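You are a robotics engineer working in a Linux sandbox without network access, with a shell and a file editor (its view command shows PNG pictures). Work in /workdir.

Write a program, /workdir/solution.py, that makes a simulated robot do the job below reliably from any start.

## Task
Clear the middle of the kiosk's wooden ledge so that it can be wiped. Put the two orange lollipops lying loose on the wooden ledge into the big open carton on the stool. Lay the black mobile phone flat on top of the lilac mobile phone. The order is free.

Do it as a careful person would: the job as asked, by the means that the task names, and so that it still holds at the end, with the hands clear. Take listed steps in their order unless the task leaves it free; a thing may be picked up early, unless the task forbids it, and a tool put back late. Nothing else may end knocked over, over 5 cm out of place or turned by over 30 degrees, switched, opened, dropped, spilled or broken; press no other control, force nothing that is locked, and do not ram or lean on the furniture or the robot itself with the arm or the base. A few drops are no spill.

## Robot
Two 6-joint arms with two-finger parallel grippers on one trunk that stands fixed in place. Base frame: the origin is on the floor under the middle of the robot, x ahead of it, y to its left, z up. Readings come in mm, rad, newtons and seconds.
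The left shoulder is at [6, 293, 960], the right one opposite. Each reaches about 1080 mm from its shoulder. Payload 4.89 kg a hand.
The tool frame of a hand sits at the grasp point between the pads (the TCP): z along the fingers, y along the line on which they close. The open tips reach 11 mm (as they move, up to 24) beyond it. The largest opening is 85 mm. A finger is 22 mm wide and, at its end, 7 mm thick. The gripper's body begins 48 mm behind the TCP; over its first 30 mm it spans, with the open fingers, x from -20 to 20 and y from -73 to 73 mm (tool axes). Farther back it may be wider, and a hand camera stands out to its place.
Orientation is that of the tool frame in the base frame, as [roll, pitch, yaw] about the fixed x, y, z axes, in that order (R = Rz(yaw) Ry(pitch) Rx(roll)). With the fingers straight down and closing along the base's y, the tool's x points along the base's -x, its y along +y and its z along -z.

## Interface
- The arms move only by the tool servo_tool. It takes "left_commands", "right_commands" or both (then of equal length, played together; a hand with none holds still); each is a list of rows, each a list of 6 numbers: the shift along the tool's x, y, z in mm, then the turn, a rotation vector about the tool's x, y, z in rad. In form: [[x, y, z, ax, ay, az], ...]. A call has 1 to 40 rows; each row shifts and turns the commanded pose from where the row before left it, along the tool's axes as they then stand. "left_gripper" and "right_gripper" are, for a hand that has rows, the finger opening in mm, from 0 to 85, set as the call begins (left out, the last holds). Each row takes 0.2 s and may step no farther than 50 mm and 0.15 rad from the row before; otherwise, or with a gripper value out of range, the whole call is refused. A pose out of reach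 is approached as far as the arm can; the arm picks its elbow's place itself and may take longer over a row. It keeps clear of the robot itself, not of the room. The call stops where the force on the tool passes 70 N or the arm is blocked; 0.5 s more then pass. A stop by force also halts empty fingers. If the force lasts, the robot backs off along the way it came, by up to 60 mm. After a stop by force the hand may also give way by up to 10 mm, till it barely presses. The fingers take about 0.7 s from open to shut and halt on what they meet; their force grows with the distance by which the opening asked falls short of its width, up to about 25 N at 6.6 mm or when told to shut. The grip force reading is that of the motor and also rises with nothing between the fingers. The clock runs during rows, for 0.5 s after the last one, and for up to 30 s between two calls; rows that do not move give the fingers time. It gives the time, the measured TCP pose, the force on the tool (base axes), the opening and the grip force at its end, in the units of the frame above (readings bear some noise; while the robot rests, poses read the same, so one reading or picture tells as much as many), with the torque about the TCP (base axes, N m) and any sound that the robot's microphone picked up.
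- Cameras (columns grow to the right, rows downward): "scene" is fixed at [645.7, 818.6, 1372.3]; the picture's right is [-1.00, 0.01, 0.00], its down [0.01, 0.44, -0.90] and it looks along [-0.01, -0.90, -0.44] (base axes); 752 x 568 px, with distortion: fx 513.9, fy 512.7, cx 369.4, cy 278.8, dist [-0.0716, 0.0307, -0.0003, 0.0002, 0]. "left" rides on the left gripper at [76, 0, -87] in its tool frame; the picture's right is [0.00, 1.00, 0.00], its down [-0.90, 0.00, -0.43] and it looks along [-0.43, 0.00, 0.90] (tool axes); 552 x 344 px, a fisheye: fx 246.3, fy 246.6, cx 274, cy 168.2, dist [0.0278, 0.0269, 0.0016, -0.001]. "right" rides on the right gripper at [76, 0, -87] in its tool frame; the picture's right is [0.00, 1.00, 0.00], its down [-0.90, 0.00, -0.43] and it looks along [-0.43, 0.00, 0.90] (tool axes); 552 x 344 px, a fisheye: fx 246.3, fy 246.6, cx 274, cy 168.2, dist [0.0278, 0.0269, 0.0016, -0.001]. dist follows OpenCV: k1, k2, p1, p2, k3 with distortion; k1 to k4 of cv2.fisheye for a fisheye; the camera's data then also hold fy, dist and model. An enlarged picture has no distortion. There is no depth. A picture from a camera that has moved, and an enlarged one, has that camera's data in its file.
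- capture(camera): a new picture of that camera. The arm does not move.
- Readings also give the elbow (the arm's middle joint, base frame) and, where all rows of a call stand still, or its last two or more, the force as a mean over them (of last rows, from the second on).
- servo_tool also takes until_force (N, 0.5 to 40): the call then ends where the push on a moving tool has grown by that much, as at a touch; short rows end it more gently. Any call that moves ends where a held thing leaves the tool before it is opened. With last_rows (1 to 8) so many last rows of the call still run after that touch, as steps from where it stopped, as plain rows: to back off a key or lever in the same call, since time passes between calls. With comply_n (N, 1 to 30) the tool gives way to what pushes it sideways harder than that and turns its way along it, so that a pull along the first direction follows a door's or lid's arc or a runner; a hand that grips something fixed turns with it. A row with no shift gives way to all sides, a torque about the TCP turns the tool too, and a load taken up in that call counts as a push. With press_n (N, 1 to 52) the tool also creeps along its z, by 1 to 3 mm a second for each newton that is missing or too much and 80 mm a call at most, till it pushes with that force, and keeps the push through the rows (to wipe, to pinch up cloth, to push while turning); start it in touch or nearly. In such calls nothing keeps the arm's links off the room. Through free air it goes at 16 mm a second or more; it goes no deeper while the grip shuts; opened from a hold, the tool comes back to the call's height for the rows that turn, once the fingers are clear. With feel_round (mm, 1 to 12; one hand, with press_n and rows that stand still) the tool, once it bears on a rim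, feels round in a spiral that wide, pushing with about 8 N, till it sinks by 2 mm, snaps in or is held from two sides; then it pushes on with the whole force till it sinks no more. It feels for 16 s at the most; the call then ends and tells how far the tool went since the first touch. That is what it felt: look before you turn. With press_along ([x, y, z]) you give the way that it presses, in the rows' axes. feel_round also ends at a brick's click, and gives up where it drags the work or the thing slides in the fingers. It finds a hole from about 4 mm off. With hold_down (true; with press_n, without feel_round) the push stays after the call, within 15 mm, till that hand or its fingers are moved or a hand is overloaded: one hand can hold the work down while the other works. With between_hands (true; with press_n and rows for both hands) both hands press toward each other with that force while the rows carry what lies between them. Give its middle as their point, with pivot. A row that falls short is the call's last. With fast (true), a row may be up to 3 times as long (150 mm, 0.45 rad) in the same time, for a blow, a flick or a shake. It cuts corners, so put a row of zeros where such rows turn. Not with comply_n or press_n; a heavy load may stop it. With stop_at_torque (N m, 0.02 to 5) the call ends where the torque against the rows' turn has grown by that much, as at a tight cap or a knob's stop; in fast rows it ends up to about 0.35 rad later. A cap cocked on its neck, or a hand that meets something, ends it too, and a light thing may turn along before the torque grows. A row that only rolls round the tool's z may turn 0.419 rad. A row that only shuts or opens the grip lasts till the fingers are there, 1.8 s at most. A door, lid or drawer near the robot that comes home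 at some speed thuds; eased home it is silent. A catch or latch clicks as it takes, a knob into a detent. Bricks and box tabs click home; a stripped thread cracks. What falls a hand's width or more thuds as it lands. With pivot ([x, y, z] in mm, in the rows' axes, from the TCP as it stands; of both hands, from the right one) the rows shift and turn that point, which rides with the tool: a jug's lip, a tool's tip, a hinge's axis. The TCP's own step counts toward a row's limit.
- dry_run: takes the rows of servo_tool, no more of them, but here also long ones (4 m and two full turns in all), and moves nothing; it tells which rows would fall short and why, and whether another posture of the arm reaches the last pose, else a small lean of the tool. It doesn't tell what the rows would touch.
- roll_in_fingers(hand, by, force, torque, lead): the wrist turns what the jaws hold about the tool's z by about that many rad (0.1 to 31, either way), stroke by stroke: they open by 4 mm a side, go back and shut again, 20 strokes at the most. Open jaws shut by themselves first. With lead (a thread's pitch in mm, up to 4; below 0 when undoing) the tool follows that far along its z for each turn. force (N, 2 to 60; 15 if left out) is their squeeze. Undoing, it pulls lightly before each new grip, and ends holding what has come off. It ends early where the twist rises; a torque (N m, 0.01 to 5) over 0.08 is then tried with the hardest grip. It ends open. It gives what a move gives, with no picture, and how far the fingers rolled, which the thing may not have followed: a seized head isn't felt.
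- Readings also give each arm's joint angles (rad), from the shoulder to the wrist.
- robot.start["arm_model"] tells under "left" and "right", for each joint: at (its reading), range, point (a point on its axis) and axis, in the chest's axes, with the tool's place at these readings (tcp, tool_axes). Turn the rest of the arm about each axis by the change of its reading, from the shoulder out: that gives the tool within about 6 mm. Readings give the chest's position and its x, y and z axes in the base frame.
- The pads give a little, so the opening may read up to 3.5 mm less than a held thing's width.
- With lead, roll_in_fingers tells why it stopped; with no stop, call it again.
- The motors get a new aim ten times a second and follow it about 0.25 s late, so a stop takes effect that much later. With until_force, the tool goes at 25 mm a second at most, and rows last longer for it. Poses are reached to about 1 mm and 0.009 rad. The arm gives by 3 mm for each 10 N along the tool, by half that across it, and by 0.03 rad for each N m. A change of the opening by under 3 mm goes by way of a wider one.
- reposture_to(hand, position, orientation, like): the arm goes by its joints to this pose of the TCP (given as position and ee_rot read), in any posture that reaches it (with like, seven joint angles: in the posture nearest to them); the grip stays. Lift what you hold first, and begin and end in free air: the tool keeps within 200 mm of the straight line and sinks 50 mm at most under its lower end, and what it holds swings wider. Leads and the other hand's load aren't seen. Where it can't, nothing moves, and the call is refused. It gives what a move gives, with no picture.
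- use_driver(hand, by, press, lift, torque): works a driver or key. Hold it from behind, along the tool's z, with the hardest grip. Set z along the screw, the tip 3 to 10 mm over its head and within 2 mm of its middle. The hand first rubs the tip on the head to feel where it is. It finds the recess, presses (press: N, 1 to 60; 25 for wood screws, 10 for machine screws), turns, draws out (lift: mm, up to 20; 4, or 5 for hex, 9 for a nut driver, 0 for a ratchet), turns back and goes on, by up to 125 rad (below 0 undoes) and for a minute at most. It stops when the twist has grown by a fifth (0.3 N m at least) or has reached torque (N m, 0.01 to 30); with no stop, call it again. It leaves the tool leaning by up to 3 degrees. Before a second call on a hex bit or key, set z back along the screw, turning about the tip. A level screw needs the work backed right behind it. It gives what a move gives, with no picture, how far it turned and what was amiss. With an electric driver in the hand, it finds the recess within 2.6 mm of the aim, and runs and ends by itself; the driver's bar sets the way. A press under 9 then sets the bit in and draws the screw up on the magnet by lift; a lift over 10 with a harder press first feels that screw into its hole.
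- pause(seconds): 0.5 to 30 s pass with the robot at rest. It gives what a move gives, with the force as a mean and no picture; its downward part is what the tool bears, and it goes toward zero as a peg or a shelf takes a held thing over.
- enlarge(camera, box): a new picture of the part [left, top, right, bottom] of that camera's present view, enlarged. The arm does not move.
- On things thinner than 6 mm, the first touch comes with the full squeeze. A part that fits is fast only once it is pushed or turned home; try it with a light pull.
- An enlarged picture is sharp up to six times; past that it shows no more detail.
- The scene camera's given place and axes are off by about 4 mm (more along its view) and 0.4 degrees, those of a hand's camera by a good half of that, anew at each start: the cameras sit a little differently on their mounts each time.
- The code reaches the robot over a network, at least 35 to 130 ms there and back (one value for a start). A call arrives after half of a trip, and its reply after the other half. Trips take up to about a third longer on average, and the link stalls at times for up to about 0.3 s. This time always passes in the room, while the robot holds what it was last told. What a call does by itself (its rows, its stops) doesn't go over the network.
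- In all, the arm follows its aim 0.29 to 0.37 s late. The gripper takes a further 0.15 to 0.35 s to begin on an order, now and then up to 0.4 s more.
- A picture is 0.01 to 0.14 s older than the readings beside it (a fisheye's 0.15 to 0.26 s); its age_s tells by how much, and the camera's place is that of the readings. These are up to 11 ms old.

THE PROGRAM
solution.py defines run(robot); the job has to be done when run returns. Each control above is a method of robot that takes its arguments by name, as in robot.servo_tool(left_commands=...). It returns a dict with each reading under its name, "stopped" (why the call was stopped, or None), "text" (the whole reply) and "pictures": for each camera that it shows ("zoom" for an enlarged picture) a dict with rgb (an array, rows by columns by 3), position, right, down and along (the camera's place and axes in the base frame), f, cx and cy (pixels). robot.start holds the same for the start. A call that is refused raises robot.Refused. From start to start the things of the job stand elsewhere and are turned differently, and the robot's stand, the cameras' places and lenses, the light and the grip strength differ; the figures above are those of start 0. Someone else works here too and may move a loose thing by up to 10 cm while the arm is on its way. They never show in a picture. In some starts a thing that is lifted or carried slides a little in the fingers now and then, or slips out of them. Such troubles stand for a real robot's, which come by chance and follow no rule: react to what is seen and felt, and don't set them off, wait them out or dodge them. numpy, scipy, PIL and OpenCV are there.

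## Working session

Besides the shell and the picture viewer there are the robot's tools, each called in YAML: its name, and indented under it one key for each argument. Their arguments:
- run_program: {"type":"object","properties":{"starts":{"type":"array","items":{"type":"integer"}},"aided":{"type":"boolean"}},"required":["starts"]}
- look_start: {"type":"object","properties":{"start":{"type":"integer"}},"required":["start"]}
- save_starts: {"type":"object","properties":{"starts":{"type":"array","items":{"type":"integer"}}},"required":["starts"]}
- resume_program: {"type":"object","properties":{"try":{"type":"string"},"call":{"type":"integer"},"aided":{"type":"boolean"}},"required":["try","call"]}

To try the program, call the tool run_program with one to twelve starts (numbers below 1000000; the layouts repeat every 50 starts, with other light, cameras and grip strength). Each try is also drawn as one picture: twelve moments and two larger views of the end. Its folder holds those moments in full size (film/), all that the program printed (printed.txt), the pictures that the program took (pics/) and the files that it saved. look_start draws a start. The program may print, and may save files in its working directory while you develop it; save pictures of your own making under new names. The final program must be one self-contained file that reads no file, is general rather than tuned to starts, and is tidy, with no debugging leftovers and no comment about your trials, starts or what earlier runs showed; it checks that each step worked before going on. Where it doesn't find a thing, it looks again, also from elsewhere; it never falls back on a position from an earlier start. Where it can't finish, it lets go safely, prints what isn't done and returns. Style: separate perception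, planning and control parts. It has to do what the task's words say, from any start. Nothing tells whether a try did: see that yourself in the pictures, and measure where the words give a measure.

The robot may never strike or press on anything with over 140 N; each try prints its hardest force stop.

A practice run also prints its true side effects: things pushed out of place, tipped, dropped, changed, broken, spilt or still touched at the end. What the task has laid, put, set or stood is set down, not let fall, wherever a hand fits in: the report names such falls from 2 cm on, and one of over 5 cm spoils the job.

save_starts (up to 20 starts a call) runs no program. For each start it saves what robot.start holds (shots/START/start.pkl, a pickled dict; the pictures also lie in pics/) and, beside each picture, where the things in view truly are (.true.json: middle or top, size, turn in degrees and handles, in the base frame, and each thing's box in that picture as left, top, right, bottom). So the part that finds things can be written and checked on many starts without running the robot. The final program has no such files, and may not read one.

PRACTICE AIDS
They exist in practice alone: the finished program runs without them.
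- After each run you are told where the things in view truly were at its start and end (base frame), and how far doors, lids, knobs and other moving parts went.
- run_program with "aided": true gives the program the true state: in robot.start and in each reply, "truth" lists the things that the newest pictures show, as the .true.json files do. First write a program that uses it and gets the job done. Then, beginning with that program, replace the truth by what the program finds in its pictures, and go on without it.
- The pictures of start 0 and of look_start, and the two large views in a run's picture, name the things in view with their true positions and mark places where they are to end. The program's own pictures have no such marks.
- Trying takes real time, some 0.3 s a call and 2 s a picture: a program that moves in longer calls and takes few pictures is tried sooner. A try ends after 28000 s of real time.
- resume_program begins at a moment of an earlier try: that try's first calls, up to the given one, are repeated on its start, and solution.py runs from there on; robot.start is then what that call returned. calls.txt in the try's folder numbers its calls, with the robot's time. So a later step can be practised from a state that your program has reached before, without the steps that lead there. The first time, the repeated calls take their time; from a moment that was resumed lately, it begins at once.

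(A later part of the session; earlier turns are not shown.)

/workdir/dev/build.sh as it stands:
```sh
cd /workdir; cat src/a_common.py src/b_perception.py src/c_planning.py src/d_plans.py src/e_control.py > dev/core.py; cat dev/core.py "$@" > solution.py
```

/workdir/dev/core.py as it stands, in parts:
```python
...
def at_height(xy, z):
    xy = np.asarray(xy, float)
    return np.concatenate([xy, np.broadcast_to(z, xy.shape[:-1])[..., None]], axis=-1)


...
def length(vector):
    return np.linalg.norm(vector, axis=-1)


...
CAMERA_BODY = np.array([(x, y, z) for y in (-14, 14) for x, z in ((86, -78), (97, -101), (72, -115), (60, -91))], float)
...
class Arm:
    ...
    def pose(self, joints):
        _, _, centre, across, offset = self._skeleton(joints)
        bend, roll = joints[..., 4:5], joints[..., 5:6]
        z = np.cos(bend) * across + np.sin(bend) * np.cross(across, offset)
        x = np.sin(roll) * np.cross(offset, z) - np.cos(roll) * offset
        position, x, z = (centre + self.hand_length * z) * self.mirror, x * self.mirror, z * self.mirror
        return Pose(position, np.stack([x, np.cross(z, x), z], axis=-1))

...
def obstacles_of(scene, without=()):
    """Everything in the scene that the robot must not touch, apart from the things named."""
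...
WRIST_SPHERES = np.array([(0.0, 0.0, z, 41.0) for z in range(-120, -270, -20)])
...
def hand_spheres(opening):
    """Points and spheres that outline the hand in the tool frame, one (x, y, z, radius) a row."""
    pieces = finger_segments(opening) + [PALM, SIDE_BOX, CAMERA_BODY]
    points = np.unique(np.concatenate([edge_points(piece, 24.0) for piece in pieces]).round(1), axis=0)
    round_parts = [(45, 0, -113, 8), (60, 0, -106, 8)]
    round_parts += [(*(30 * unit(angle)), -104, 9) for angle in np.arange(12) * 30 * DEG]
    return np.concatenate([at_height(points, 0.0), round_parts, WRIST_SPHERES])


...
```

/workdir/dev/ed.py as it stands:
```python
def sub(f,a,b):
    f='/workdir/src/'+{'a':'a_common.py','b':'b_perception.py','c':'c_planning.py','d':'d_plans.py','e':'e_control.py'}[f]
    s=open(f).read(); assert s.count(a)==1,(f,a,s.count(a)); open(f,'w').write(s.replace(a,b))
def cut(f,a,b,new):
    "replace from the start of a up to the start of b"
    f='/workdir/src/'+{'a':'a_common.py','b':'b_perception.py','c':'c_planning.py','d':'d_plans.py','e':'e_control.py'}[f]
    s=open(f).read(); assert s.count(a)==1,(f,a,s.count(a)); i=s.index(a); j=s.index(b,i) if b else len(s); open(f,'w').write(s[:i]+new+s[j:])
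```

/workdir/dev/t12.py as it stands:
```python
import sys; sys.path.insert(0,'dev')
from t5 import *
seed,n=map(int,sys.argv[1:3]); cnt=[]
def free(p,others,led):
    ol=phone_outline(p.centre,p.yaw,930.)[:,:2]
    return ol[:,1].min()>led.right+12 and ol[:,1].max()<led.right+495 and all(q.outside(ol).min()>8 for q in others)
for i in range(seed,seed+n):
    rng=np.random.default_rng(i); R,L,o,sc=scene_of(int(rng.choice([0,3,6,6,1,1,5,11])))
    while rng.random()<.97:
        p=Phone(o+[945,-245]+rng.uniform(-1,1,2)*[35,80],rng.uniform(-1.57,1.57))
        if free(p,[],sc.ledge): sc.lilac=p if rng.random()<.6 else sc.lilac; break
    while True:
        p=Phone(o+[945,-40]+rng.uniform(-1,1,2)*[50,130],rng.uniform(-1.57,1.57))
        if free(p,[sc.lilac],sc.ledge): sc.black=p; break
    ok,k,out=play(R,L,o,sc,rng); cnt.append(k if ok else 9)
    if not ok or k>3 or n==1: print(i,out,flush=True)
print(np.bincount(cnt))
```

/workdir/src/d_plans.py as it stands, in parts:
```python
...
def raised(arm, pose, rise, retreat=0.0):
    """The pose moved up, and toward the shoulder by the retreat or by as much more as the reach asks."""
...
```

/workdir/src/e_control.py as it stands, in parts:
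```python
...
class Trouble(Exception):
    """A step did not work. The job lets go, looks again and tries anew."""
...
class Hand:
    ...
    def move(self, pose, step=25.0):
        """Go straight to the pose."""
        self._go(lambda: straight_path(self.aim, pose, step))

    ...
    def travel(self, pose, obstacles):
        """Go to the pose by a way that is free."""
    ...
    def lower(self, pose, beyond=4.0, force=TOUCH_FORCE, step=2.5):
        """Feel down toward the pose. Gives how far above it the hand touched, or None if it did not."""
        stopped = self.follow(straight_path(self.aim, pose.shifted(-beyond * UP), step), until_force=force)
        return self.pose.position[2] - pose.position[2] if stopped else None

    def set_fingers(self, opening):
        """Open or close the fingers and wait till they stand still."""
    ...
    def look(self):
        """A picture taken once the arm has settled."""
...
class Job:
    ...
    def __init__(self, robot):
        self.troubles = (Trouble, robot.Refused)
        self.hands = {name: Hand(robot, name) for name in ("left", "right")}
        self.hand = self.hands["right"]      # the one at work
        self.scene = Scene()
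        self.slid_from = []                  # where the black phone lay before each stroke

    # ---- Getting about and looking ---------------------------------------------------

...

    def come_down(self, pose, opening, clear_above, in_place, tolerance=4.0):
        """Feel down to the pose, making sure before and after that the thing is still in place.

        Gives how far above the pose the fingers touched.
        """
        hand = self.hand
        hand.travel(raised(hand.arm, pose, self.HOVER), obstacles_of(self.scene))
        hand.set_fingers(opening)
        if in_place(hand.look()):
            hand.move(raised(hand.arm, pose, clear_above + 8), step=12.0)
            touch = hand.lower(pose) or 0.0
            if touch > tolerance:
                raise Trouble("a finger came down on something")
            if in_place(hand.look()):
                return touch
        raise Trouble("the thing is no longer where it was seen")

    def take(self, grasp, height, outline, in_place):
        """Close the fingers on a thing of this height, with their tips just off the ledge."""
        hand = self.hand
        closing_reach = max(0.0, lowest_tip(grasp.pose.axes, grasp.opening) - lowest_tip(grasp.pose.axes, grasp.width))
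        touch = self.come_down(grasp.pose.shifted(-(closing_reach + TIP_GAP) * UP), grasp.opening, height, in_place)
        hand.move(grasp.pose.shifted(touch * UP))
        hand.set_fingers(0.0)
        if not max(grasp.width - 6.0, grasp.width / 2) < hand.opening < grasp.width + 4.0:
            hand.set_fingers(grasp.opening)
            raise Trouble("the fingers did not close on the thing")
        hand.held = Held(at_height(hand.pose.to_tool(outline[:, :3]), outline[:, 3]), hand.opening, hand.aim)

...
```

View /workdir/dev/a.jpg

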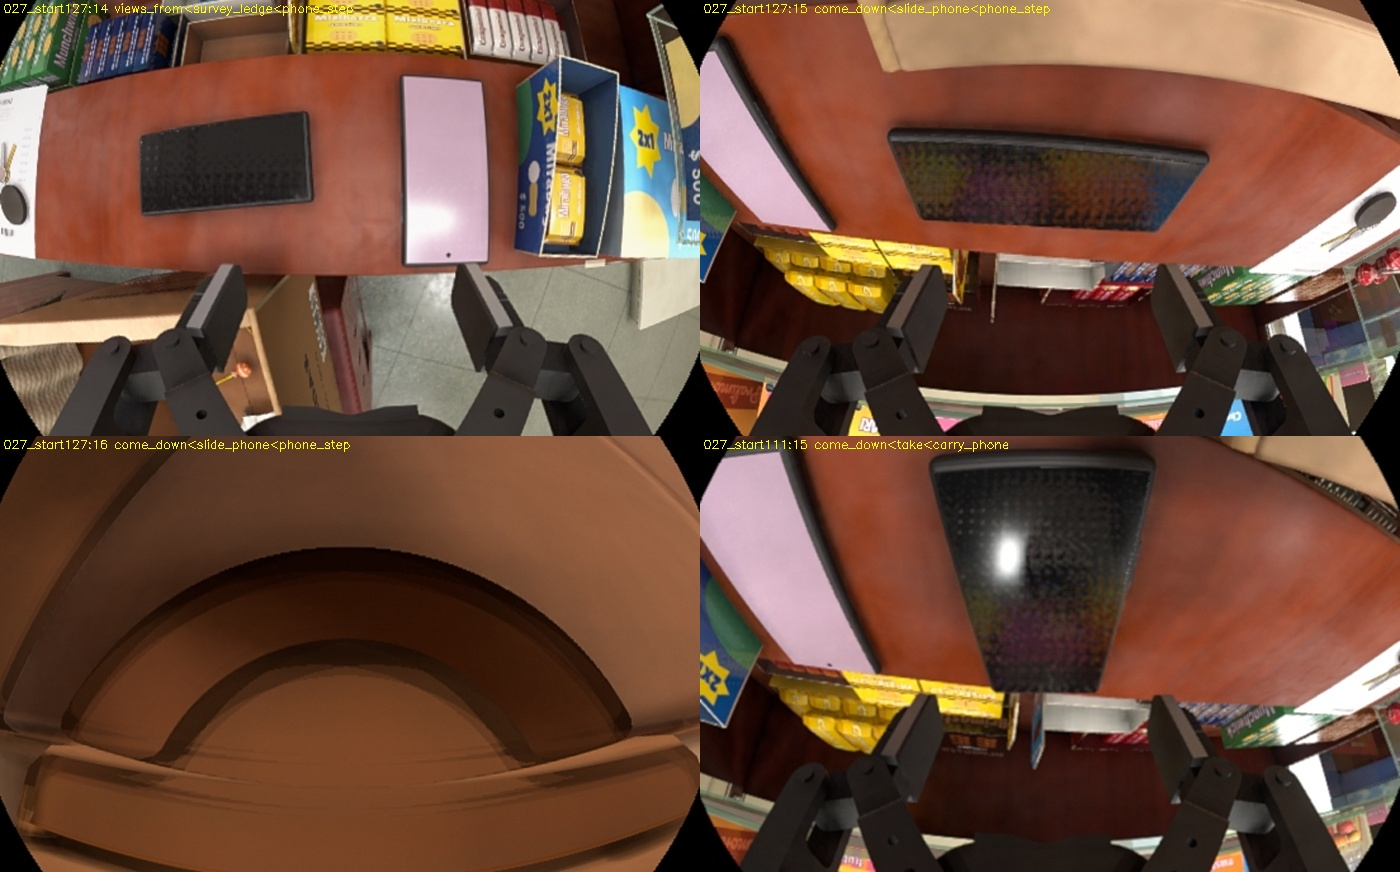

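```bash
cd /workdir && python - <<'E'
import sys; sys.path.insert(0,'dev')
from ed import *
sub('c','''    """Points and spheres that outline the hand in the tool frame, one (x, y, z, radius) a row."""''',
 '''    """Points and spheres that outline the hand and its camera's line of sight, one (x, y, z, radius) a row."""''')
sub('c','''    return np.concatenate([at_height(points, 0.0), round_parts, WRIST_SPHERES])
''','''    sight = np.outer([0.85, 0.7, 0.55, 0.4], CAMERA_BODY.mean(axis=0))
    return np.concatenate([at_height(points, 0.0), round_parts, at_height(sight, 3.0), WRIST_SPHERES])
''')
sub('e','''        self.slid_from = []                  # where the black phone lay before each stroke
''','''        self.slid_from = []                  # where the black phone lay before each stroke
        self.missed_at = []                  # where a close look did not show the thing
''')
cut('e','    def come_down(','    def take(self','''    def come_down(self, pose, opening, clear_above, in_place, tolerance=4.0):
        """Feel down to the pose, looking before and after whether the thing is still in place.

        If a new survey leads back to where such a look missed the thing, the survey is believed.
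        Gives how far above the pose the fingers touched.
        """
        hand = self.hand
        confirmed = any(length(place - pose.position) < 8.0 for place in self.missed_at)
        hand.travel(raised(hand.arm, pose, self.HOVER), obstacles_of(self.scene))
        hand.set_fingers(opening)
        if confirmed or in_place(hand.look()):
            hand.move(raised(hand.arm, pose, clear_above + 8), step=12.0)
            touch = hand.lower(pose) or 0.0
            if touch > tolerance:
                raise Trouble("a finger came down on something")
            if confirmed or in_place(hand.look()):
                return touch
        self.missed_at.append(pose.position)
        raise Trouble("the thing is no longer where it was seen")

''')
E
sh dev/build.sh dev/harness.py; python -c "import solution"; (OMP_NUM_THREADS=1 timeout 550 python dev/t12.py 1000 100 > /tmp/a.txt 2>&1 &  OMP_NUM_THREADS=1 timeout 550 python dev/t5.py $(seq 0 29) > /tmp/b.txt 2>&1; wait); cut -c1-260 /tmp/a.txt;  grep -c TAKE /tmp/b.txt; grep "^\(1\|4\|9\|14\|16\|27\) " /tmp/b.txt | cut -c1-200
```

```text
1081 [50. 50.] lilac(944,-183,15) (897,-18,15) FAIL t8.8
1083 [50. 50.] lilac(919,-167,-61) (948,79,-7) l85/37 (945,15,20) l85/37 (926,16,42) l85/27 (921,29,51) r45/42 (929,19,54) r45/42 (947,1,55) TAKE lean48 B cost62.0 t6.1
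[23 66  7  2  0  1  0  0  0  1]
30
1 [50. 50.] lilac(945,-245,0) (986,-83,-84) r85/47 (945,-104,-99) r45/42 (945,-21,-124) TAKE lean42 B cost7.7 t3.9
4 [50. 50.] lilac(945,-245,0) (951,-49,86) l85/42 (940,-20,58) TAKE lean42 B cost7.7 t1.3
9 [50. 50.] lilac(939,-177,-49) (972,-20,-2) r45/52 (959,-44,3) TAKE lean42 A cost9.0 t0.5
14 [50. 50.] lilac(937,-221,-3) (978,9,0) l45/42 (948,-114,-4) TAKE lean30 A cost0.0 t1.0
16 [50. 50.] lilac(945,-245,0) (956,-97,-74) r85/47 (925,-89,-103) r45/37 (943,-20,-119) TAKE lean45 B cost9.7 t3.3
27 [50. 50.] lilac(937,-238,0) (941,-49,-86) r65/37 (933,-104,-114) TAKE lean42 B cost3.5 t1.5
```

run_program:
  starts: [127,104,112,116,151,154,159,164,166,177]
  aided: true

```text
start 127: the program ran to its end; ended at 273 s after 126 calls; force stops 0; side effects: none; picture: runs/028_start127/film.png
truly, at the start (base frame, mm): lollipop middle [984.0, 191.0, 939.0], turned -15.0 degrees; big carton top [684.0, 86.0, 684.0], turned -80.0 degrees; lollipop middle [965.0, 147.0, 939.0], turned -30.0 degrees; mobile phone middle [991.0, 1.0, 934.0], turned 4.0 degrees; mobile phone middle [987.0, -188.0, 934.0], turned 90.0 degrees; beige rag middle [752.0, 279.0, 923.0], its own corners [[676.0, 315.0, 807.0], [665.0, 233.0, 904.0], [824.0, 249.0, 879.0], [839.0, 299.0, 844.0]], 24% lying open
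truly, at the end (base frame, mm): mobile phone middle [988.0, -184.0, 943.0], turned -90.0 degrees; mobile phone middle [987.0, -188.0, 934.0], turned 90.0 degrees; beige rag middle [752.0, 279.0, 923.0], its own corners [[676.0, 315.0, 807.0], [665.0, 233.0, 904.0], [824.0, 249.0, 879.0], [839.0, 299.0, 844.0]], 24% lying open
truly, parts that move: brass door key turns from -35 (shut) to 100 (open) degrees: -0 at the start, -0 to -0 on the way, -0 at the end; steel door key turns from -35 (shut) to 100 (open) degrees: 0 at the start, 0 to 0 on the way, 0 at the end
Setback: the thing is no longer where it was seen
Done: the middle of the ledge is clear.

start 104: the program ran to its end; ended at 237 s after 113 calls; force stops 0; side effects: none; picture: runs/028_start104/film.png
truly, at the start (base frame, mm): lollipop middle [984.0, 191.0, 939.0], turned -15.0 degrees; big carton top [684.0, 86.0, 684.0], turned -80.0 degrees; lollipop middle [965.0, 148.0, 939.0], turned -30.0 degrees; mobile phone middle [1001.0, 1.0, 934.0], turned -4.0 degrees; mobile phone middle [995.0, -195.0, 934.0], turned -90.0 degrees; beige rag middle [752.0, 279.0, 923.0], its own corners [[676.0, 315.0, 807.0], [665.0, 233.0, 904.0], [824.0, 249.0, 879.0], [839.0, 300.0, 844.0]], 24% lying open; big carton middle [592.0, 94.0, 836.0], turned -80.0 degrees
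truly, at the end (base frame, mm): lollipop middle [666.0, 103.0, 694.0], turned 125.0 degrees; mobile phone middle [995.0, -185.0, 943.0], turned -90.0 degrees; mobile phone middle [995.0, -195.0, 934.0], turned -90.0 degrees; beige rag middle [752.0, 279.0, 923.0], its own corners [[676.0, 315.0, 807.0], [665.0, 233.0, 904.0], [824.0, 249.0, 879.0], [839.0, 300.0, 844.0]], 24% lying open
truly, parts that move: brass door key turns from -35 (shut) to 100 (open) degrees: -0 at the start, -0 to -0 on the way, -0 at the end; steel door key turns from -35 (shut) to 100 (open) degrees: 0 at the start, 0 to 0 on the way, 0 at the end
Done: the middle of the ledge is clear.

start 112: the program ran to its end; ended at 215 s after 110 calls; force stops 0; side effects: none; picture: runs/028_start112/film.png
truly, at the start (base frame, mm): lollipop middle [984.0, 141.0, 939.0], turned -15.0 degrees; big carton top [684.0, 36.0, 684.0], turned -80.0 degrees; lollipop middle [965.0, 98.0, 939.0], turned -30.0 degrees; mobile phone middle [994.0, -72.0, 934.0], turned -149.0 degrees; mobile phone middle [995.0, -245.0, 934.0], turned -90.0 degrees
truly, at the end (base frame, mm): lollipop middle [701.0, 48.0, 694.0], turned 74.0 degrees; mobile phone middle [995.0, -246.0, 943.0], turned -94.0 degrees; mobile phone middle [995.0, -245.0, 934.0], turned -90.0 degrees
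truly, parts that move: brass door key turns from -35 (shut) to 100 (open) degrees: -0 at the start, -0 to -0 on the way, -0 at the end; steel door key turns from -35 (shut) to 100 (open) degrees: 0 at the start, 0 to 0 on the way, 0 at the end
Done: the middle of the ledge is clear.

start 116: the program ran to its end; ended at 321 s after 156 calls; force stops 0; side effects: none; picture: runs/028_start116/film.png
truly, at the start (base frame, mm): lollipop middle [984.0, 191.0, 939.0], turned -15.0 degrees; big carton top [684.0, 86.0, 684.0], turned -80.0 degrees; lollipop middle [965.0, 148.0, 939.0], turned -30.0 degrees; mobile phone middle [1006.0, -47.0, 934.0], turned -164.0 degrees; mobile phone middle [995.0, -195.0, 934.0], turned -90.0 degrees; beige rag middle [752.0, 279.0, 923.0], its own corners [[676.0, 315.0, 807.0], [665.0, 233.0, 904.0], [824.0, 249.0, 879.0], [839.0, 300.0, 844.0]], 24% lying open
truly, at the end (base frame, mm): lollipop middle [670.0, 105.0, 694.0], turned 133.0 degrees; mobile phone middle [996.0, -187.0, 943.0], turned 90.0 degrees; mobile phone middle [995.0, -195.0, 934.0], turned -90.0 degrees; beige rag middle [752.0, 279.0, 923.0], its own corners [[676.0, 315.0, 807.0], [665.0, 233.0, 904.0], [824.0, 249.0, 879.0], [839.0, 300.0, 844.0]], 24% lying open
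truly, parts that move: brass door key turns from -35 (shut) to 100 (open) degrees: -0 at the start, -0 to -0 on the way, -0 at the end; steel door key turns from -35 (shut) to 100 (open) degrees: 0 at the start, 0 to 0 on the way, 0 at the end
Setback: the thing is no longer where it was seen
Done: the middle of the ledge is clear.

start 151: the program ran to its end; ended at 237 s after 112 calls; force stops 0; side effects: none; picture: runs/028_start151/film.png
truly, at the start (base frame, mm): lollipop middle [984.0, 191.0, 939.0], turned -15.0 degrees; big carton top [684.0, 86.0, 684.0], turned -80.0 degrees; lollipop middle [965.0, 147.0, 939.0], turned -30.0 degrees; mobile phone middle [1036.0, -33.0, 934.0], turned 6.0 degrees; mobile phone middle [995.0, -195.0, 934.0], turned -90.0 degrees; beige rag middle [752.0, 279.0, 923.0], its own corners [[676.0, 315.0, 807.0], [665.0, 233.0, 904.0], [824.0, 249.0, 879.0], [839.0, 299.0, 844.0]], 24% lying open
truly, at the end (base frame, mm): lollipop middle [664.0, 103.0, 694.0], turned 125.0 degrees; mobile phone middle [996.0, -180.0, 943.0], turned -90.0 degrees; mobile phone middle [995.0, -195.0, 934.0], turned -90.0 degrees; beige rag middle [752.0, 279.0, 923.0], its own corners [[676.0, 315.0, 807.0], [665.0, 233.0, 904.0], [824.0, 249.0, 879.0], [839.0, 299.0, 844.0]], 24% lying open
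truly, parts that move: brass door key turns from -35 (shut) to 100 (open) degrees: -0 at the start, -0 to -0 on the way, -0 at the end; steel door key turns from -35 (shut) to 100 (open) degrees: 0 at the start, 0 to 0 on the way, 0 at the end
Done: the middle of the ledge is clear.

start 154: the program ran to its end; ended at 245 s after 113 calls; force stops 0; side effects: none; picture: runs/028_start154/film.png
truly, at the start (base frame, mm): lollipop middle [984.0, 191.0, 939.0], turned -15.0 degrees; big carton top [684.0, 86.0, 684.0], turned -80.0 degrees; lollipop middle [965.0, 148.0, 939.0], turned -30.0 degrees; mobile phone middle [1001.0, 1.0, 934.0], turned -4.0 degrees; mobile phone middle [995.0, -195.0, 934.0], turned -90.0 degrees
truly, at the end (base frame, mm): mobile phone middle [995.0, -184.0, 943.0], turned -93.0 degrees; mobile phone middle [995.0, -195.0, 934.0], turned -90.0 degrees; beige rag middle [752.0, 279.0, 923.0], its own corners [[676.0, 315.0, 807.0], [665.0, 233.0, 904.0], [824.0, 249.0, 879.0], [839.0, 300.0, 844.0]], 24% lying open
truly, parts that move: brass door key turns from -35 (shut) to 100 (open) degrees: -0 at the start, -0 to -0 on the way, -0 at the end; steel door key turns from -35 (shut) to 100 (open) degrees: 0 at the start, 0 to 0 on the way, 0 at the end
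Done: the middle of the ledge is clear.

start 159: the program ran to its end; ended at 353 s after 182 calls; force stops 0; side effects: none; picture: runs/028_start159/film.png
truly, at the start (base frame, mm): lollipop middle [984.0, 191.0, 939.0], turned -15.0 degrees; big carton top [684.0, 86.0, 684.0], turned -80.0 degrees; lollipop middle [965.0, 148.0, 939.0], turned -30.0 degrees; mobile phone middle [1022.0, 30.0, 934.0], turned 88.0 degrees; mobile phone middle [989.0, -127.0, 934.0], turned -139.0 degrees; beige rag middle [752.0, 279.0, 923.0], its own corners [[676.0, 315.0, 807.0], [665.0, 233.0, 904.0], [824.0, 249.0, 879.0], [839.0, 300.0, 844.0]], 24% lying open
truly, at the end (base frame, mm): lollipop middle [686.0, 88.0, 694.0], turned 109.0 degrees; mobile phone middle [1004.0, 31.0, 934.0], turned 99.0 degrees; mobile phone middle [989.0, -127.0, 934.0], turned -139.0 degrees; beige rag middle [750.0, 281.0, 922.0], its own corners [[672.0, 318.0, 805.0], [662.0, 232.0, 906.0], [822.0, 259.0, 880.0], [840.0, 306.0, 841.0]], 25% lying open
truly, parts that move: brass door key turns from -35 (shut) to 100 (open) degrees: -0 at the start, -0 to -0 on the way, -0 at the end; steel door key turns from -35 (shut) to 100 (open) degrees: 0 at the start, 0 to 0 on the way, 0 at the end
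Setback: a finger came down on something
Setback: a finger came down on something
Setback: the right hand was stopped in row 4 (right hand): the arm was blocked (upper arm on something outside); the commanded pose is now the measured one
Setback: a finger came down on something
Setback: a finger came down on something
Setback: a finger came down on something
Setback: a finger came down on something
Setback: the fingers did not close on the thing
Setback: the right hand was stopped in row 4 (right hand): the arm was blocked (upper arm on something outside); the commanded pose is now the measured one
Setback: a finger came down on something
Not done: the black phone is to lie on the lilac phone

start 164: the program ran to its end; ended at 325 s after 166 calls; force stops 0; side effects: none; picture: runs/028_start164/film.png
truly, at the start (base frame, mm): lollipop middle [984.0, 191.0, 939.0], turned -15.0 degrees; big carton top [684.0, 86.0, 684.0], turned -80.0 degrees; lollipop middle [965.0, 147.0, 939.0], turned -30.0 degrees; mobile phone middle [1028.0, 59.0, 934.0], turned 90.0 degrees; mobile phone middle [987.0, -171.0, 934.0], turned -93.0 degrees
truly, at the end (base frame, mm): mobile phone middle [1010.0, -6.0, 934.0], turned 89.0 degrees; mobile phone middle [987.0, -171.0, 934.0], turned -93.0 degrees; beige rag middle [752.0, 280.0, 922.0], its own corners [[674.0, 317.0, 805.0], [663.0, 231.0, 907.0], [823.0, 259.0, 880.0], [841.0, 304.0, 840.0]], 25% lying open
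truly, parts that move: brass door key turns from -35 (shut) to 100 (open) degrees: -0 at the start, -0 to -0 on the way, -0 at the end; steel door key turns from -35 (shut) to 100 (open) degrees: 0 at the start, 0 to 0 on the way, 0 at the end
Setback: the thing is no longer where it was seen
Setback: the right hand was stopped in row 3 (right hand): the arm was blocked (upper arm on something outside); the commanded pose is now the measured one
Setback: the right hand was stopped in row 3 (right hand): the arm was blocked (upper arm on something outside); the commanded pose is now the measured one
Setback: the right hand was stopped in row 3 (right hand): the arm was blocked (upper arm on something outside); the commanded pose is now the measured one
Setback: a finger came down on something
Setback: a finger came down on something
Setback: the right hand was stopped in row 7 (right hand): the arm was blocked; the commanded pose is now the measured one
Setback: the right hand was stopped in row 3 (right hand): the arm was blocked; the commanded pose is now the measured one
Setback: a finger came down on something
Setback: the right hand was stopped in row 3 (right hand): the arm was blocked (upper arm on something outside); the commanded pose is now the measured one
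Not done: the black phone is to lie on the lilac phone

start 166: the program ran to its end; ended at 274 s after 128 calls; force stops 0; side effects: none; picture: runs/028_start166/film.png
truly, at the start (base frame, mm): lollipop middle [984.0, 191.0, 939.0], turned -15.0 degrees; big carton top [684.0, 86.0, 684.0], turned -80.0 degrees; lollipop middle [965.0, 148.0, 939.0], turned -30.0 degrees; mobile phone middle [1006.0, -47.0, 934.0], turned -164.0 degrees; mobile phone middle [995.0, -195.0, 934.0], turned -90.0 degrees
truly, at the end (base frame, mm): lollipop middle [688.0, 74.0, 694.0], turned 81.0 degrees; mobile phone middle [995.0, -184.0, 943.0], turned 90.0 degrees; mobile phone middle [995.0, -195.0, 934.0], turned -90.0 degrees; beige rag middle [752.0, 279.0, 923.0], its own corners [[676.0, 315.0, 807.0], [665.0, 233.0, 904.0], [824.0, 249.0, 879.0], [839.0, 300.0, 844.0]], 24% lying open
truly, parts that move: brass door key turns from -35 (shut) to 100 (open) degrees: -0 at the start, -0 to -0 on the way, -0 at the end; steel door key turns from -35 (shut) to 100 (open) degrees: 0 at the start, 0 to 0 on the way, 0 at the end
Done: the middle of the ledge is clear.

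start 177: the program ran to its end; ended at 251 s after 113 calls; force stops 0; side effects: none; picture: runs/028_start177/film.png
truly, at the start (base frame, mm): lollipop middle [984.0, 191.0, 939.0], turned -15.0 degrees; big carton top [684.0, 86.0, 684.0], turned -80.0 degrees; lollipop middle [965.0, 148.0, 939.0], turned -30.0 degrees; mobile phone middle [991.0, 1.0, 934.0], turned 4.0 degrees; mobile phone middle [987.0, -188.0, 934.0], turned 90.0 degrees
truly, at the end (base frame, mm): mobile phone middle [985.0, -186.0, 943.0], turned -90.0 degrees; mobile phone middle [987.0, -188.0, 934.0], turned 90.0 degrees; beige rag middle [752.0, 279.0, 923.0], its own corners [[676.0, 315.0, 807.0], [665.0, 233.0, 904.0], [824.0, 249.0, 879.0], [839.0, 300.0, 844.0]], 24% lying open
truly, parts that move: brass door key turns from -35 (shut) to 100 (open) degrees: -0 at the start, -0 to -0 on the way, -0 at the end; steel door key turns from -35 (shut) to 100 (open) degrees: 0 at the start, 0 to 0 on the way, 0 at the end
Done: the middle of the ledge is clear.
```

```bash
cd /workdir && ls && ls runs | tail -15 && wc -l src/*.py && cat dev/build.sh
```

```text
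dev
pics
runs
shots
solution.py
src
start0
027_start121
027_start124
027_start127
027_start128
027_start61
028_start104
028_start112
028_start116
028_start127
028_start151
028_start154
028_start159
028_start164
028_start166
028_start177
  202 src/a_common.py
  347 src/b_perception.py
  254 src/c_planning.py
  397 src/d_plans.py
  384 src/e_control.py
 1584 total
cd /workdir; cat src/a_common.py src/b_perception.py src/c_planning.py src/d_plans.py src/e_control.py > dev/core.py; cat dev/core.py "$@" > solution.py
```

```bash
cd /workdir && cat src/a_common.py src/c_planning.py
```

```text
"""Clear the kiosk's ledge: the two orange lollipops go into the carton, the black phone onto the lilac one.

Units are mm, rad and N, in the robot's base frame unless said otherwise. Sizes and heights of the
furniture and of the things are known; where everything stands is measured with the hand cameras.
"""
import itertools
from dataclasses import dataclass, field, replace
from functools import lru_cache

import cv2
import numpy as np
from scipy.ndimage import distance_transform_edt, gaussian_filter1d
from scipy.optimize import linprog
from scipy.spatial.transform import Rotation

# ======================================================================================
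# The workplace
# ======================================================================================

DEG = np.pi / 180
UP = np.array([0.0, 0.0, 1.0])

LEDGE_Z = 930.0
LEDGE_DEPTH = 190.0
LEDGE_BARE_LENGTH = 500.0    # from the wafer box to the delivery notes
LEDGE_OPEN_LENGTH = 680.0    # from the wafer box to the rack at the left end
CARTON_SIZE = np.array([540.0, 330.0])
CARTON_RIM_Z = 992.0
CARTON_FLOOR_Z = 684.0
PHONE_SIZE = np.array([160.0, 75.0])
PHONE_THICKNESS = 9.0
LOLLIPOP_COUNT = 2
BALL_RADIUS = 14.5
STICK_RADIUS = 2.0
STICK_LENGTH = 85.0          # from the middle of the ball to the stick's end
FULL_OPENING = 85.0
FINGER_HALF_WIDTH = 11.0


def unit(angle):
    """The level unit vector(s) (x, y) at this angle."""
    return np.stack([np.cos(angle), np.sin(angle)], axis=-1)


def turned(xy, angle):
    xy = np.asarray(xy, float)
    return xy[..., :1] * unit(angle) + xy[..., 1:2] * unit(angle + np.pi / 2)


def at_height(xy, z):
    xy = np.asarray(xy, float)
    return np.concatenate([xy, np.broadcast_to(z, xy.shape[:-1])[..., None]], axis=-1)


def wrapped(angle, period=2 * np.pi):
    return (angle + period / 2) % period - period / 2


def dot(a, b):
    return np.sum(a * b, axis=-1)


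def length(vector):
    return np.linalg.norm(vector, axis=-1)


def combinations(*choices):
    """Every combination of the choices, as one flat array for each of them."""
    return [grid.ravel() for grid in np.meshgrid(*choices, indexing="ij")]


@dataclass
class Pose:
    """A tool pose, or many: position (..., 3) and axes (..., 3, 3), whose columns are x, y and z."""
    position: np.ndarray
    axes: np.ndarray

    def __getitem__(self, index):
        return Pose(self.position[index], self.axes[index])

    def __len__(self):
        return len(self.position)

    def shifted(self, by):
        return Pose(self.position + by, self.axes)

    def to_base(self, points):
        return self.position[..., None, :] + points @ np.swapaxes(self.axes, -1, -2)

    def to_tool(self, points):
        return (points - self.position) @ self.axes

    @staticmethod
    def joined(paths):
        return Pose(np.concatenate([p.position for p in paths]), np.concatenate([p.axes for p in paths]))


@dataclass
class Ledge:
    """The ledge runs along y. Its bare part begins at the blue wafer box on the right."""
    front: float
    right: float

    @property
    def back(self):
        return self.front + LEDGE_DEPTH


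@dataclass
class Carton:
    centre: np.ndarray
    yaw: float               # of the long side


@dataclass
class Phone:
    centre: np.ndarray
    yaw: float               # of the long side
    bottom: float = LEDGE_Z  # under its centre
    slope: tuple = (0.0, 0.0)

    @property
    def top(self):
        return self.bottom + PHONE_THICKNESS

    def outside(self, xy):
        """How far the point(s) lie outside its outline; below 0 within it."""
        return (np.abs(turned(xy - self.centre, -self.yaw)) - PHONE_SIZE / 2).max(axis=-1)


@dataclass
class Lollipop:
    ball: np.ndarray
    yaw: float               # from the ball along the stick
    bottom: float = LEDGE_Z

    def point(self, along):
        """The point(s) of its axis this far from the middle of the ball."""
        along = np.asarray(along, float)
        height = BALL_RADIUS - (BALL_RADIUS - STICK_RADIUS) * along / STICK_LENGTH
        return at_height(self.ball + along[..., None] * unit(self.yaw), self.bottom + height)


@dataclass
class Scene:
    """What has been seen so far."""
    carton: Carton = None
    ledge: Ledge = None
    black: Phone = None
    lilac: Phone = None
    lollipops: list = field(default_factory=list)      # on the ledge
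    in_carton: list = field(default_factory=list)


def phone_outline(centre, yaw, bottom, per_side=10):
    """Points (..., n, 3) round the lower edge of phones that lie so."""
    corners = PHONE_SIZE / 2 * [(1, 1), (-1, 1), (-1, -1), (1, -1), (1, 1)]
    ring = np.concatenate([np.linspace(a, b, per_side, endpoint=False) for a, b in zip(corners, corners[1:])])
    return at_height(np.asarray(centre)[..., None, :] + turned(ring, np.asarray(yaw)[..., None]), bottom)


def tip_reach(opening):
    """How far the fingertips reach beyond the TCP at this opening."""
    return float(np.interp(opening, [0, 10, 20, 40, 60, 75, 85], [24.0, 24.3, 24.0, 22.3, 18.6, 14.5, 11.0]))


def finger_segments(opening):
    """The fingers' links, each as the eight corners of a convex piece in the tool frame."""
    pad, tip = opening / 2, tip_reach(opening)
    knuckle = np.interp(opening, [0, 30, 85], [57, 63, 68]), np.interp(opening, [0, 30, 85], [-64, -72, -92])
    outlines = [
        (11, [(pad, tip), (pad + 7, tip), (pad + 7, tip - 37), (pad, tip - 37)]),
        (8, [(pad + 7, tip - 6), (pad + 12, tip - 6), (pad + 13, tip - 37), (pad + 7, tip - 37)]),
        (11, [(pad + 13, tip - 37), (pad + 27, tip - 45), (pad + 30, tip - 50), (pad, tip - 52)]),
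        (11, [(pad + 30, tip - 50), (pad + 18, tip - 50), (knuckle[0] - 14, knuckle[1]), knuckle]),
        (19, [(pad - 1, tip - 40), (pad + 12, tip - 41), (24, -88), (6, -80)]),
    ]
    return [np.array([(x, side * y, z) for x in (-half, half) for y, z in outline], float)
            for side in (-1, 1) for half, outline in outlines]


def box_corners(x, y, z):
    return np.array([(a, b, c) for a in x for b, c in ((y[0], z[0]), (y[1], z[0]), (y[1], z[1]), (y[0], z[1]))], float)


PALM = box_corners((-16, 16), (-42, 42), (-98, -50))
SIDE_BOX = box_corners((-56, -34), (-17, 17), (-120, -77))
CAMERA_BODY = np.array([(x, y, z) for y in (-14, 14) for x, z in ((86, -78), (97, -101), (72, -115), (60, -91))], float)


def edge_points(corners, spacing):
    """Points along the twelve edges of a piece whose corners are two rings of four."""
    edges = [(ring + i, ring + (i + 1) % 4) for ring in (0, 4) for i in range(4)] + [(i, i + 4) for i in range(4)]
    return np.concatenate([np.linspace(corners[a], corners[b], int(length(corners[b] - corners[a]) / spacing) + 2)
                           for a, b in edges])


def sphere_outline(spheres):
    """Six points on each of the spheres, which are given one (x, y, z, radius) a row."""
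    return (spheres[:, None, :3] + spheres[:, None, 3:] * np.concatenate([np.eye(3), -np.eye(3)])).reshape(-1, 3)


# ======================================================================================
# Planning
# ======================================================================================

class Arm:
    """Closed-form kinematics of one arm, elbow up. The left arm is the right one's mirror image."""

    def __init__(self, name, start):
        model = start["arm_model"][name]
        self.name = name
        self.mirror = np.array([1.0, -1.0 if name == "left" else 1.0, 1.0])
        base, shoulder, _, elbow, wrist, bend, roll = np.array(model["point"]) * self.mirror
        across, forward = np.array(model["axis"])[[1, 5]] * self.mirror
        self.base = base + np.array(start["chest position"]) * self.mirror
        self.upper_arm = length(np.cross(elbow - shoulder, across))
        self.forearm = length(np.cross(wrist - elbow, across))
        self.side_offset = abs((bend - base) @ across)
        self.wrist_offset = abs((roll - bend) @ forward)
        self.hand_length = length(np.cross(np.array(model["tcp"]) * self.mirror - bend, forward))
        self.roll_limit = model["range"][-1][1] - 1.5 * DEG

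    def joints(self, pose):
        """The joint angles for the pose(s), and by how much the arm could stretch further."""
        x, z = pose.axes[..., 0] * self.mirror, pose.axes[..., 2] * self.mirror
        centre = pose.position * self.mirror - self.hand_length * z - self.base
        radius = np.maximum(length(centre[..., :2]), self.side_offset)
        pan = np.arctan2(centre[..., 1], centre[..., 0]) - np.arcsin(self.side_offset / radius)
        ahead, across = at_height(unit(pan), 0.0), at_height(unit(pan + np.pi / 2), 0.0)
        offset = np.cross(z, across)
        offset /= length(offset)[..., None]
        wrist = centre - self.wrist_offset * offset
        out, up = dot(wrist, ahead), wrist[..., 2]
        a, b = self.upper_arm, self.forearm
        elbow = np.arccos(np.clip((out ** 2 + up ** 2 - a ** 2 - b ** 2) / (2 * a * b), -1, 1))
        shoulder = np.arctan2(out, up) - np.arctan2(b * np.sin(elbow), a + b * np.cos(elbow))
        pitch = shoulder + elbow - np.arctan2(-offset[..., 2], dot(offset, ahead))
        bend = np.arccos(np.clip(dot(z, across), -1, 1))
        roll = np.arctan2(dot(x, np.cross(offset, z)), -dot(x, offset))
        return np.stack([pan, shoulder, elbow, pitch, bend, roll], axis=-1), a + b - np.hypot(out, up)

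    def reaches(self, pose, spare=8.0):
        joints, slack = self.joints(pose)
        return (slack > spare) & (np.abs(joints[..., 5]) < self.roll_limit)

    def pose(self, joints):
        _, _, centre, across, offset = self._skeleton(joints)
        bend, roll = joints[..., 4:5], joints[..., 5:6]
        z = np.cos(bend) * across + np.sin(bend) * np.cross(across, offset)
        x = np.sin(roll) * np.cross(offset, z) - np.cos(roll) * offset
        position, x, z = (centre + self.hand_length * z) * self.mirror, x * self.mirror, z * self.mirror
        return Pose(position, np.stack([x, np.cross(z, x), z], axis=-1))

    def spheres(self, joints):
        """Spheres that cover the arm with its joint housings up to the hand: middles (..., n, 3) and radii (n)."""
        elbow, wrist, centre, across, offset = self._skeleton(joints)
        bend = centre - self.wrist_offset * offset
        under_upper_arm = np.cross(across, elbow - self.base) / self.upper_arm
        under_forearm = np.cross(across, wrist - elbow) / self.forearm
        rows = [(wrist - 13 * across, 41, bend, 41, 7), (bend - 13 * offset, 41, centre, 41, 6),
                (wrist + 7 * across, 41, elbow + 7 * across, 58, 14),
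                (wrist - 36 * across + 25 * under_forearm, 15, elbow + 7 * across, 58, 30)]
        for aside in (105, 142, 180):
            shift = aside * across + 34 * under_upper_arm
            rows.append(((self.base + elbow) / 2 + shift, 32, elbow + shift, 32, 10))
        spheres = [(a + (b - a) * share, thick + (thin - thick) * share)
                   for a, thick, b, thin, count in rows for share in np.linspace(0, 1, count)]
        normal = np.cross(across, offset)
        for cos, sin in unit(np.arange(12) * 30 * DEG):
            spheres += [(wrist - 36 * across + 25 * (cos * offset + sin * normal), 16),
                        (bend - 42 * offset + 25 * (cos * across + sin * normal), 16)]
        middles, radii = zip(*spheres)
        return np.stack(middles, axis=-2) * self.mirror, np.array(radii, float)

    def _skeleton(self, joints):
        pan, shoulder = joints[..., 0], joints[..., 1:2]
        forearm = shoulder + joints[..., 2:3]
        pitch = forearm - joints[..., 3:4]
        ahead, across = at_height(unit(pan), 0.0), at_height(unit(pan + np.pi / 2), 0.0)
        elbow = self.base + self.upper_arm * (np.sin(shoulder) * ahead + np.cos(shoulder) * UP)
        wrist = elbow + self.forearm * (np.sin(forearm) * ahead + np.cos(forearm) * UP)
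        offset = np.cos(pitch) * ahead - np.sin(pitch) * UP
        return elbow, wrist, wrist + self.side_offset * across + self.wrist_offset * offset, across, offset


@dataclass
class Block:
    """An upright box from which the robot keeps a margin."""
    centre: np.ndarray
    size: np.ndarray
    yaw: float
    bottom: float
    top: float
    margin: float

    @staticmethod
    def between(x, y, z, margin):
        return Block(np.array([np.mean(x), np.mean(y)]), np.array([x[1] - x[0], y[1] - y[0]]), 0.0, *z, margin)

    def bounds(self):
        half = np.abs(turned(self.size / 2 * [(1, 1), (1, -1)], self.yaw)).max(axis=0)
        return (at_height(self.centre - half, self.bottom) - self.margin,
                at_height(self.centre + half, self.top) + self.margin)

    def distance(self, points):
        x, y = points[..., 0] - self.centre[0], points[..., 1] - self.centre[1]
        cos, sin = unit(self.yaw)
        u, v = np.abs(cos * x + sin * y) - self.size[0] / 2, np.abs(cos * y - sin * x) - self.size[1] / 2
        w = np.maximum(self.bottom - points[..., 2], points[..., 2] - self.top)
        outside = np.sqrt(np.maximum(u, 0) ** 2 + np.maximum(v, 0) ** 2 + np.maximum(w, 0) ** 2)
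        return outside + np.minimum(np.maximum(np.maximum(u, v), w), 0) - self.margin


@dataclass
class Rod:
    """All points within a radius of a line piece; a ball if both ends are the same."""
    start: np.ndarray
    end: np.ndarray
    radius: float

    def bounds(self):
        return np.minimum(self.start, self.end) - self.radius, np.maximum(self.start, self.end) + self.radius

    def distance(self, points):
        way = self.end - self.start
        share = np.clip((points - self.start) @ way / max(way @ way, 1e-9), 0, 1)
        return length(points - self.start - share[..., None] * way) - self.radius


def carton_obstacles(carton, margin=5.0, thickness=12.0):
    """The four walls, the rag that hangs over the left one, and the goods in the near half and along the right."""
    def block(place, size, top, gap):
        return Block(carton.centre + turned(place, carton.yaw), np.array(size), carton.yaw, 0.0, top, gap)

    long, wide = CARTON_SIZE
    end, side = long / 2 - 12 + thickness / 2, wide / 2 - 6 + thickness / 2
    return ([block((way * end, 0), (thickness, 2 * side), CARTON_RIM_Z, margin) for way in (-1, 1)]
            + [block((0, way * side), (2 * end + 12, thickness), CARTON_RIM_Z, margin) for way in (-1, 1)]
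            + [block((long / 2 - 90, wide / 2), (175, 64), CARTON_RIM_Z + 30, margin),
               block((-long / 2, 0), (long + 50, wide), CARTON_FLOOR_Z + 100, max(margin, -5.0)),
               block((0, -wide / 2), (long, 106), CARTON_FLOOR_Z + 30, max(margin, -5.0))])


def kiosk_obstacles(ledge):
    """The ledge, the glass shelves with their goods, the racks at both ends and the sloping wafer box."""
    x, y, z = ledge.front, ledge.right, LEDGE_Z
    whole = (y - 350, y + 1000)
    blocks = [Block.between((x, ledge.back), whole, (0, z), 0.0),
              Block.between((x + 203, x + 600), whole, (z + 120, z + 132), 12.0),
              Block.between((x + 270, x + 600), whole, (z + 120, z + 400), 12.0),
              Block.between((x + 203, x + 600), (y + 540, y + 1000), (z + 120, z + 200), 12.0),
              Block.between((x, x + 600), whole, (z + 550, z + 900), 15.0),
              Block.between((x - 5, x + 600), (y - 350, y - 85), (0, z + 900), 15.0),
              Block.between((x - 5, x + 600), (y + LEDGE_OPEN_LENGTH, y + 1000), (0, z + 900), 15.0)]
    for share in np.arange(0.5, 6) / 6:
        middle = x + 15 + 150 * share
        blocks.append(Block.between((middle - 13, middle + 13), (y - 90, y + 5 - 10 * share),
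                                    (z, z + 41 + 27 * share), 1.5))
    return blocks


def phone_obstacle(phone):
    return Block(phone.centre, PHONE_SIZE, phone.yaw, phone.bottom, phone.top - 2.0, 2.0)


def lollipop_obstacles(lollipop):
    ball = lollipop.point(0.0)
    return [Rod(ball, ball, BALL_RADIUS + 1), Rod(ball, lollipop.point(STICK_LENGTH), STICK_RADIUS + 1)]


def obstacles_of(scene, without=()):
    """Everything in the scene that the robot must not touch, apart from the things named."""
    def counts(thing):
        return thing is not None and not any(thing is other for other in without)

    found = carton_obstacles(scene.carton) if scene.carton else []
    found += kiosk_obstacles(scene.ledge) if scene.ledge else []
    found += [phone_obstacle(phone) for phone in (scene.black, scene.lilac) if counts(phone)]
    return found + [part for lollipop in scene.lollipops if counts(lollipop) for part in lollipop_obstacles(lollipop)]


WRIST_SPHERES = np.array([(0.0, 0.0, z, 41.0) for z in range(-120, -270, -20)])


@lru_cache(maxsize=None)
def hand_spheres(opening):
    """Points and spheres that outline the hand and its camera's line of sight, one (x, y, z, radius) a row."""
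    pieces = finger_segments(opening) + [PALM, SIDE_BOX, CAMERA_BODY]
    points = np.unique(np.concatenate([edge_points(piece, 24.0) for piece in pieces]).round(1), axis=0)
    round_parts = [(45, 0, -113, 8), (60, 0, -106, 8)]
    round_parts += [(*(30 * unit(angle)), -104, 9) for angle in np.arange(12) * 30 * DEG]
    sight = np.outer([0.85, 0.7, 0.55, 0.4], CAMERA_BODY.mean(axis=0))
    return np.concatenate([at_height(points, 0.0), round_parts, at_height(sight, 3.0), WRIST_SPHERES])


AMPLE_ROOM = 25.0


def free_space(points, radii, obstacles):
    """For each set of spheres (sets, n, 3), the least room that it leaves to the obstacles, up to AMPLE_ROOM."""
    room = np.full(len(points), AMPLE_ROOM)
    reach = (radii + AMPLE_ROOM)[:, None]
    lowest, highest = points.min(axis=0) - reach, points.max(axis=0) + reach
    for obstacle in obstacles:
        low, high = obstacle.bounds()
        near = np.all((highest > low) & (lowest < high), axis=1)
        if near.any():
            room = np.minimum(room, (obstacle.distance(points[:, near]) - radii[near]).min(axis=1))
    return room


def wrist_clearance(arm, poses, obstacles, carried=WRIST_SPHERES, spare=6.0):
    """The room that the arm and the spheres that it carries have at each pose: below 0 in a collision."""
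    room = np.full(len(poses), -np.inf)
    joints, slack = arm.joints(poses)
    reached = np.flatnonzero(slack > spare)
    for first in range(0, len(reached), 150):
        some = reached[first:first + 150]
        links, link_radii = arm.spheres(joints[some])
        points = np.concatenate([poses[some].to_base(carried[:, :3]), links], axis=-2)
        room[some] = free_space(points, np.concatenate([carried[:, 3], link_radii]), obstacles)
    return room


def clearance(arm, poses, opening, obstacles, load=None, spare=6.0):
    """The room that arm, hand and load have at each pose: below 0 in a collision, -inf out of reach.

    A load is given as spheres in the tool frame, one (x, y, z, radius) a row.
    """
    room = np.full(len(poses), -np.inf)
    carried = hand_spheres(round(opening)) if load is None else np.concatenate([hand_spheres(round(opening)), load])
    reached = arm.reaches(poses, spare)
    room[reached] = wrist_clearance(arm, poses[reached], obstacles, carried, spare)
    return room


def leaning_axes(heading, lean, camera_ahead):
    """Tool axes with the fingers leaning from straight down toward the heading, and closing level.

    The camera rides ahead of the fingers and above them, or else behind them and low.
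    """
    heading, lean, camera_ahead = np.broadcast_arrays(heading, lean, camera_ahead)
    z = at_height(np.sin(lean)[..., None] * unit(heading), -np.cos(lean))
    y = at_height(unit(heading + np.where(camera_ahead, -np.pi / 2, np.pi / 2)), 0.0)
    return np.stack([np.cross(y, z), y, z], axis=-1)


def tips_at(point, heading, lean, camera_ahead, opening):
    """The leaning pose(s) in which the point lies midway between the fingertips' lowest corners."""
    axes = leaning_axes(heading, lean, camera_ahead)
    low_side = np.where(camera_ahead, -1.0, 1.0)[..., None] * axes[..., 0]
    position = point - tip_reach(opening) * axes[..., 2] - FINGER_HALF_WIDTH * low_side
    return Pose(position, np.broadcast_to(axes, position.shape + (3,)))
```

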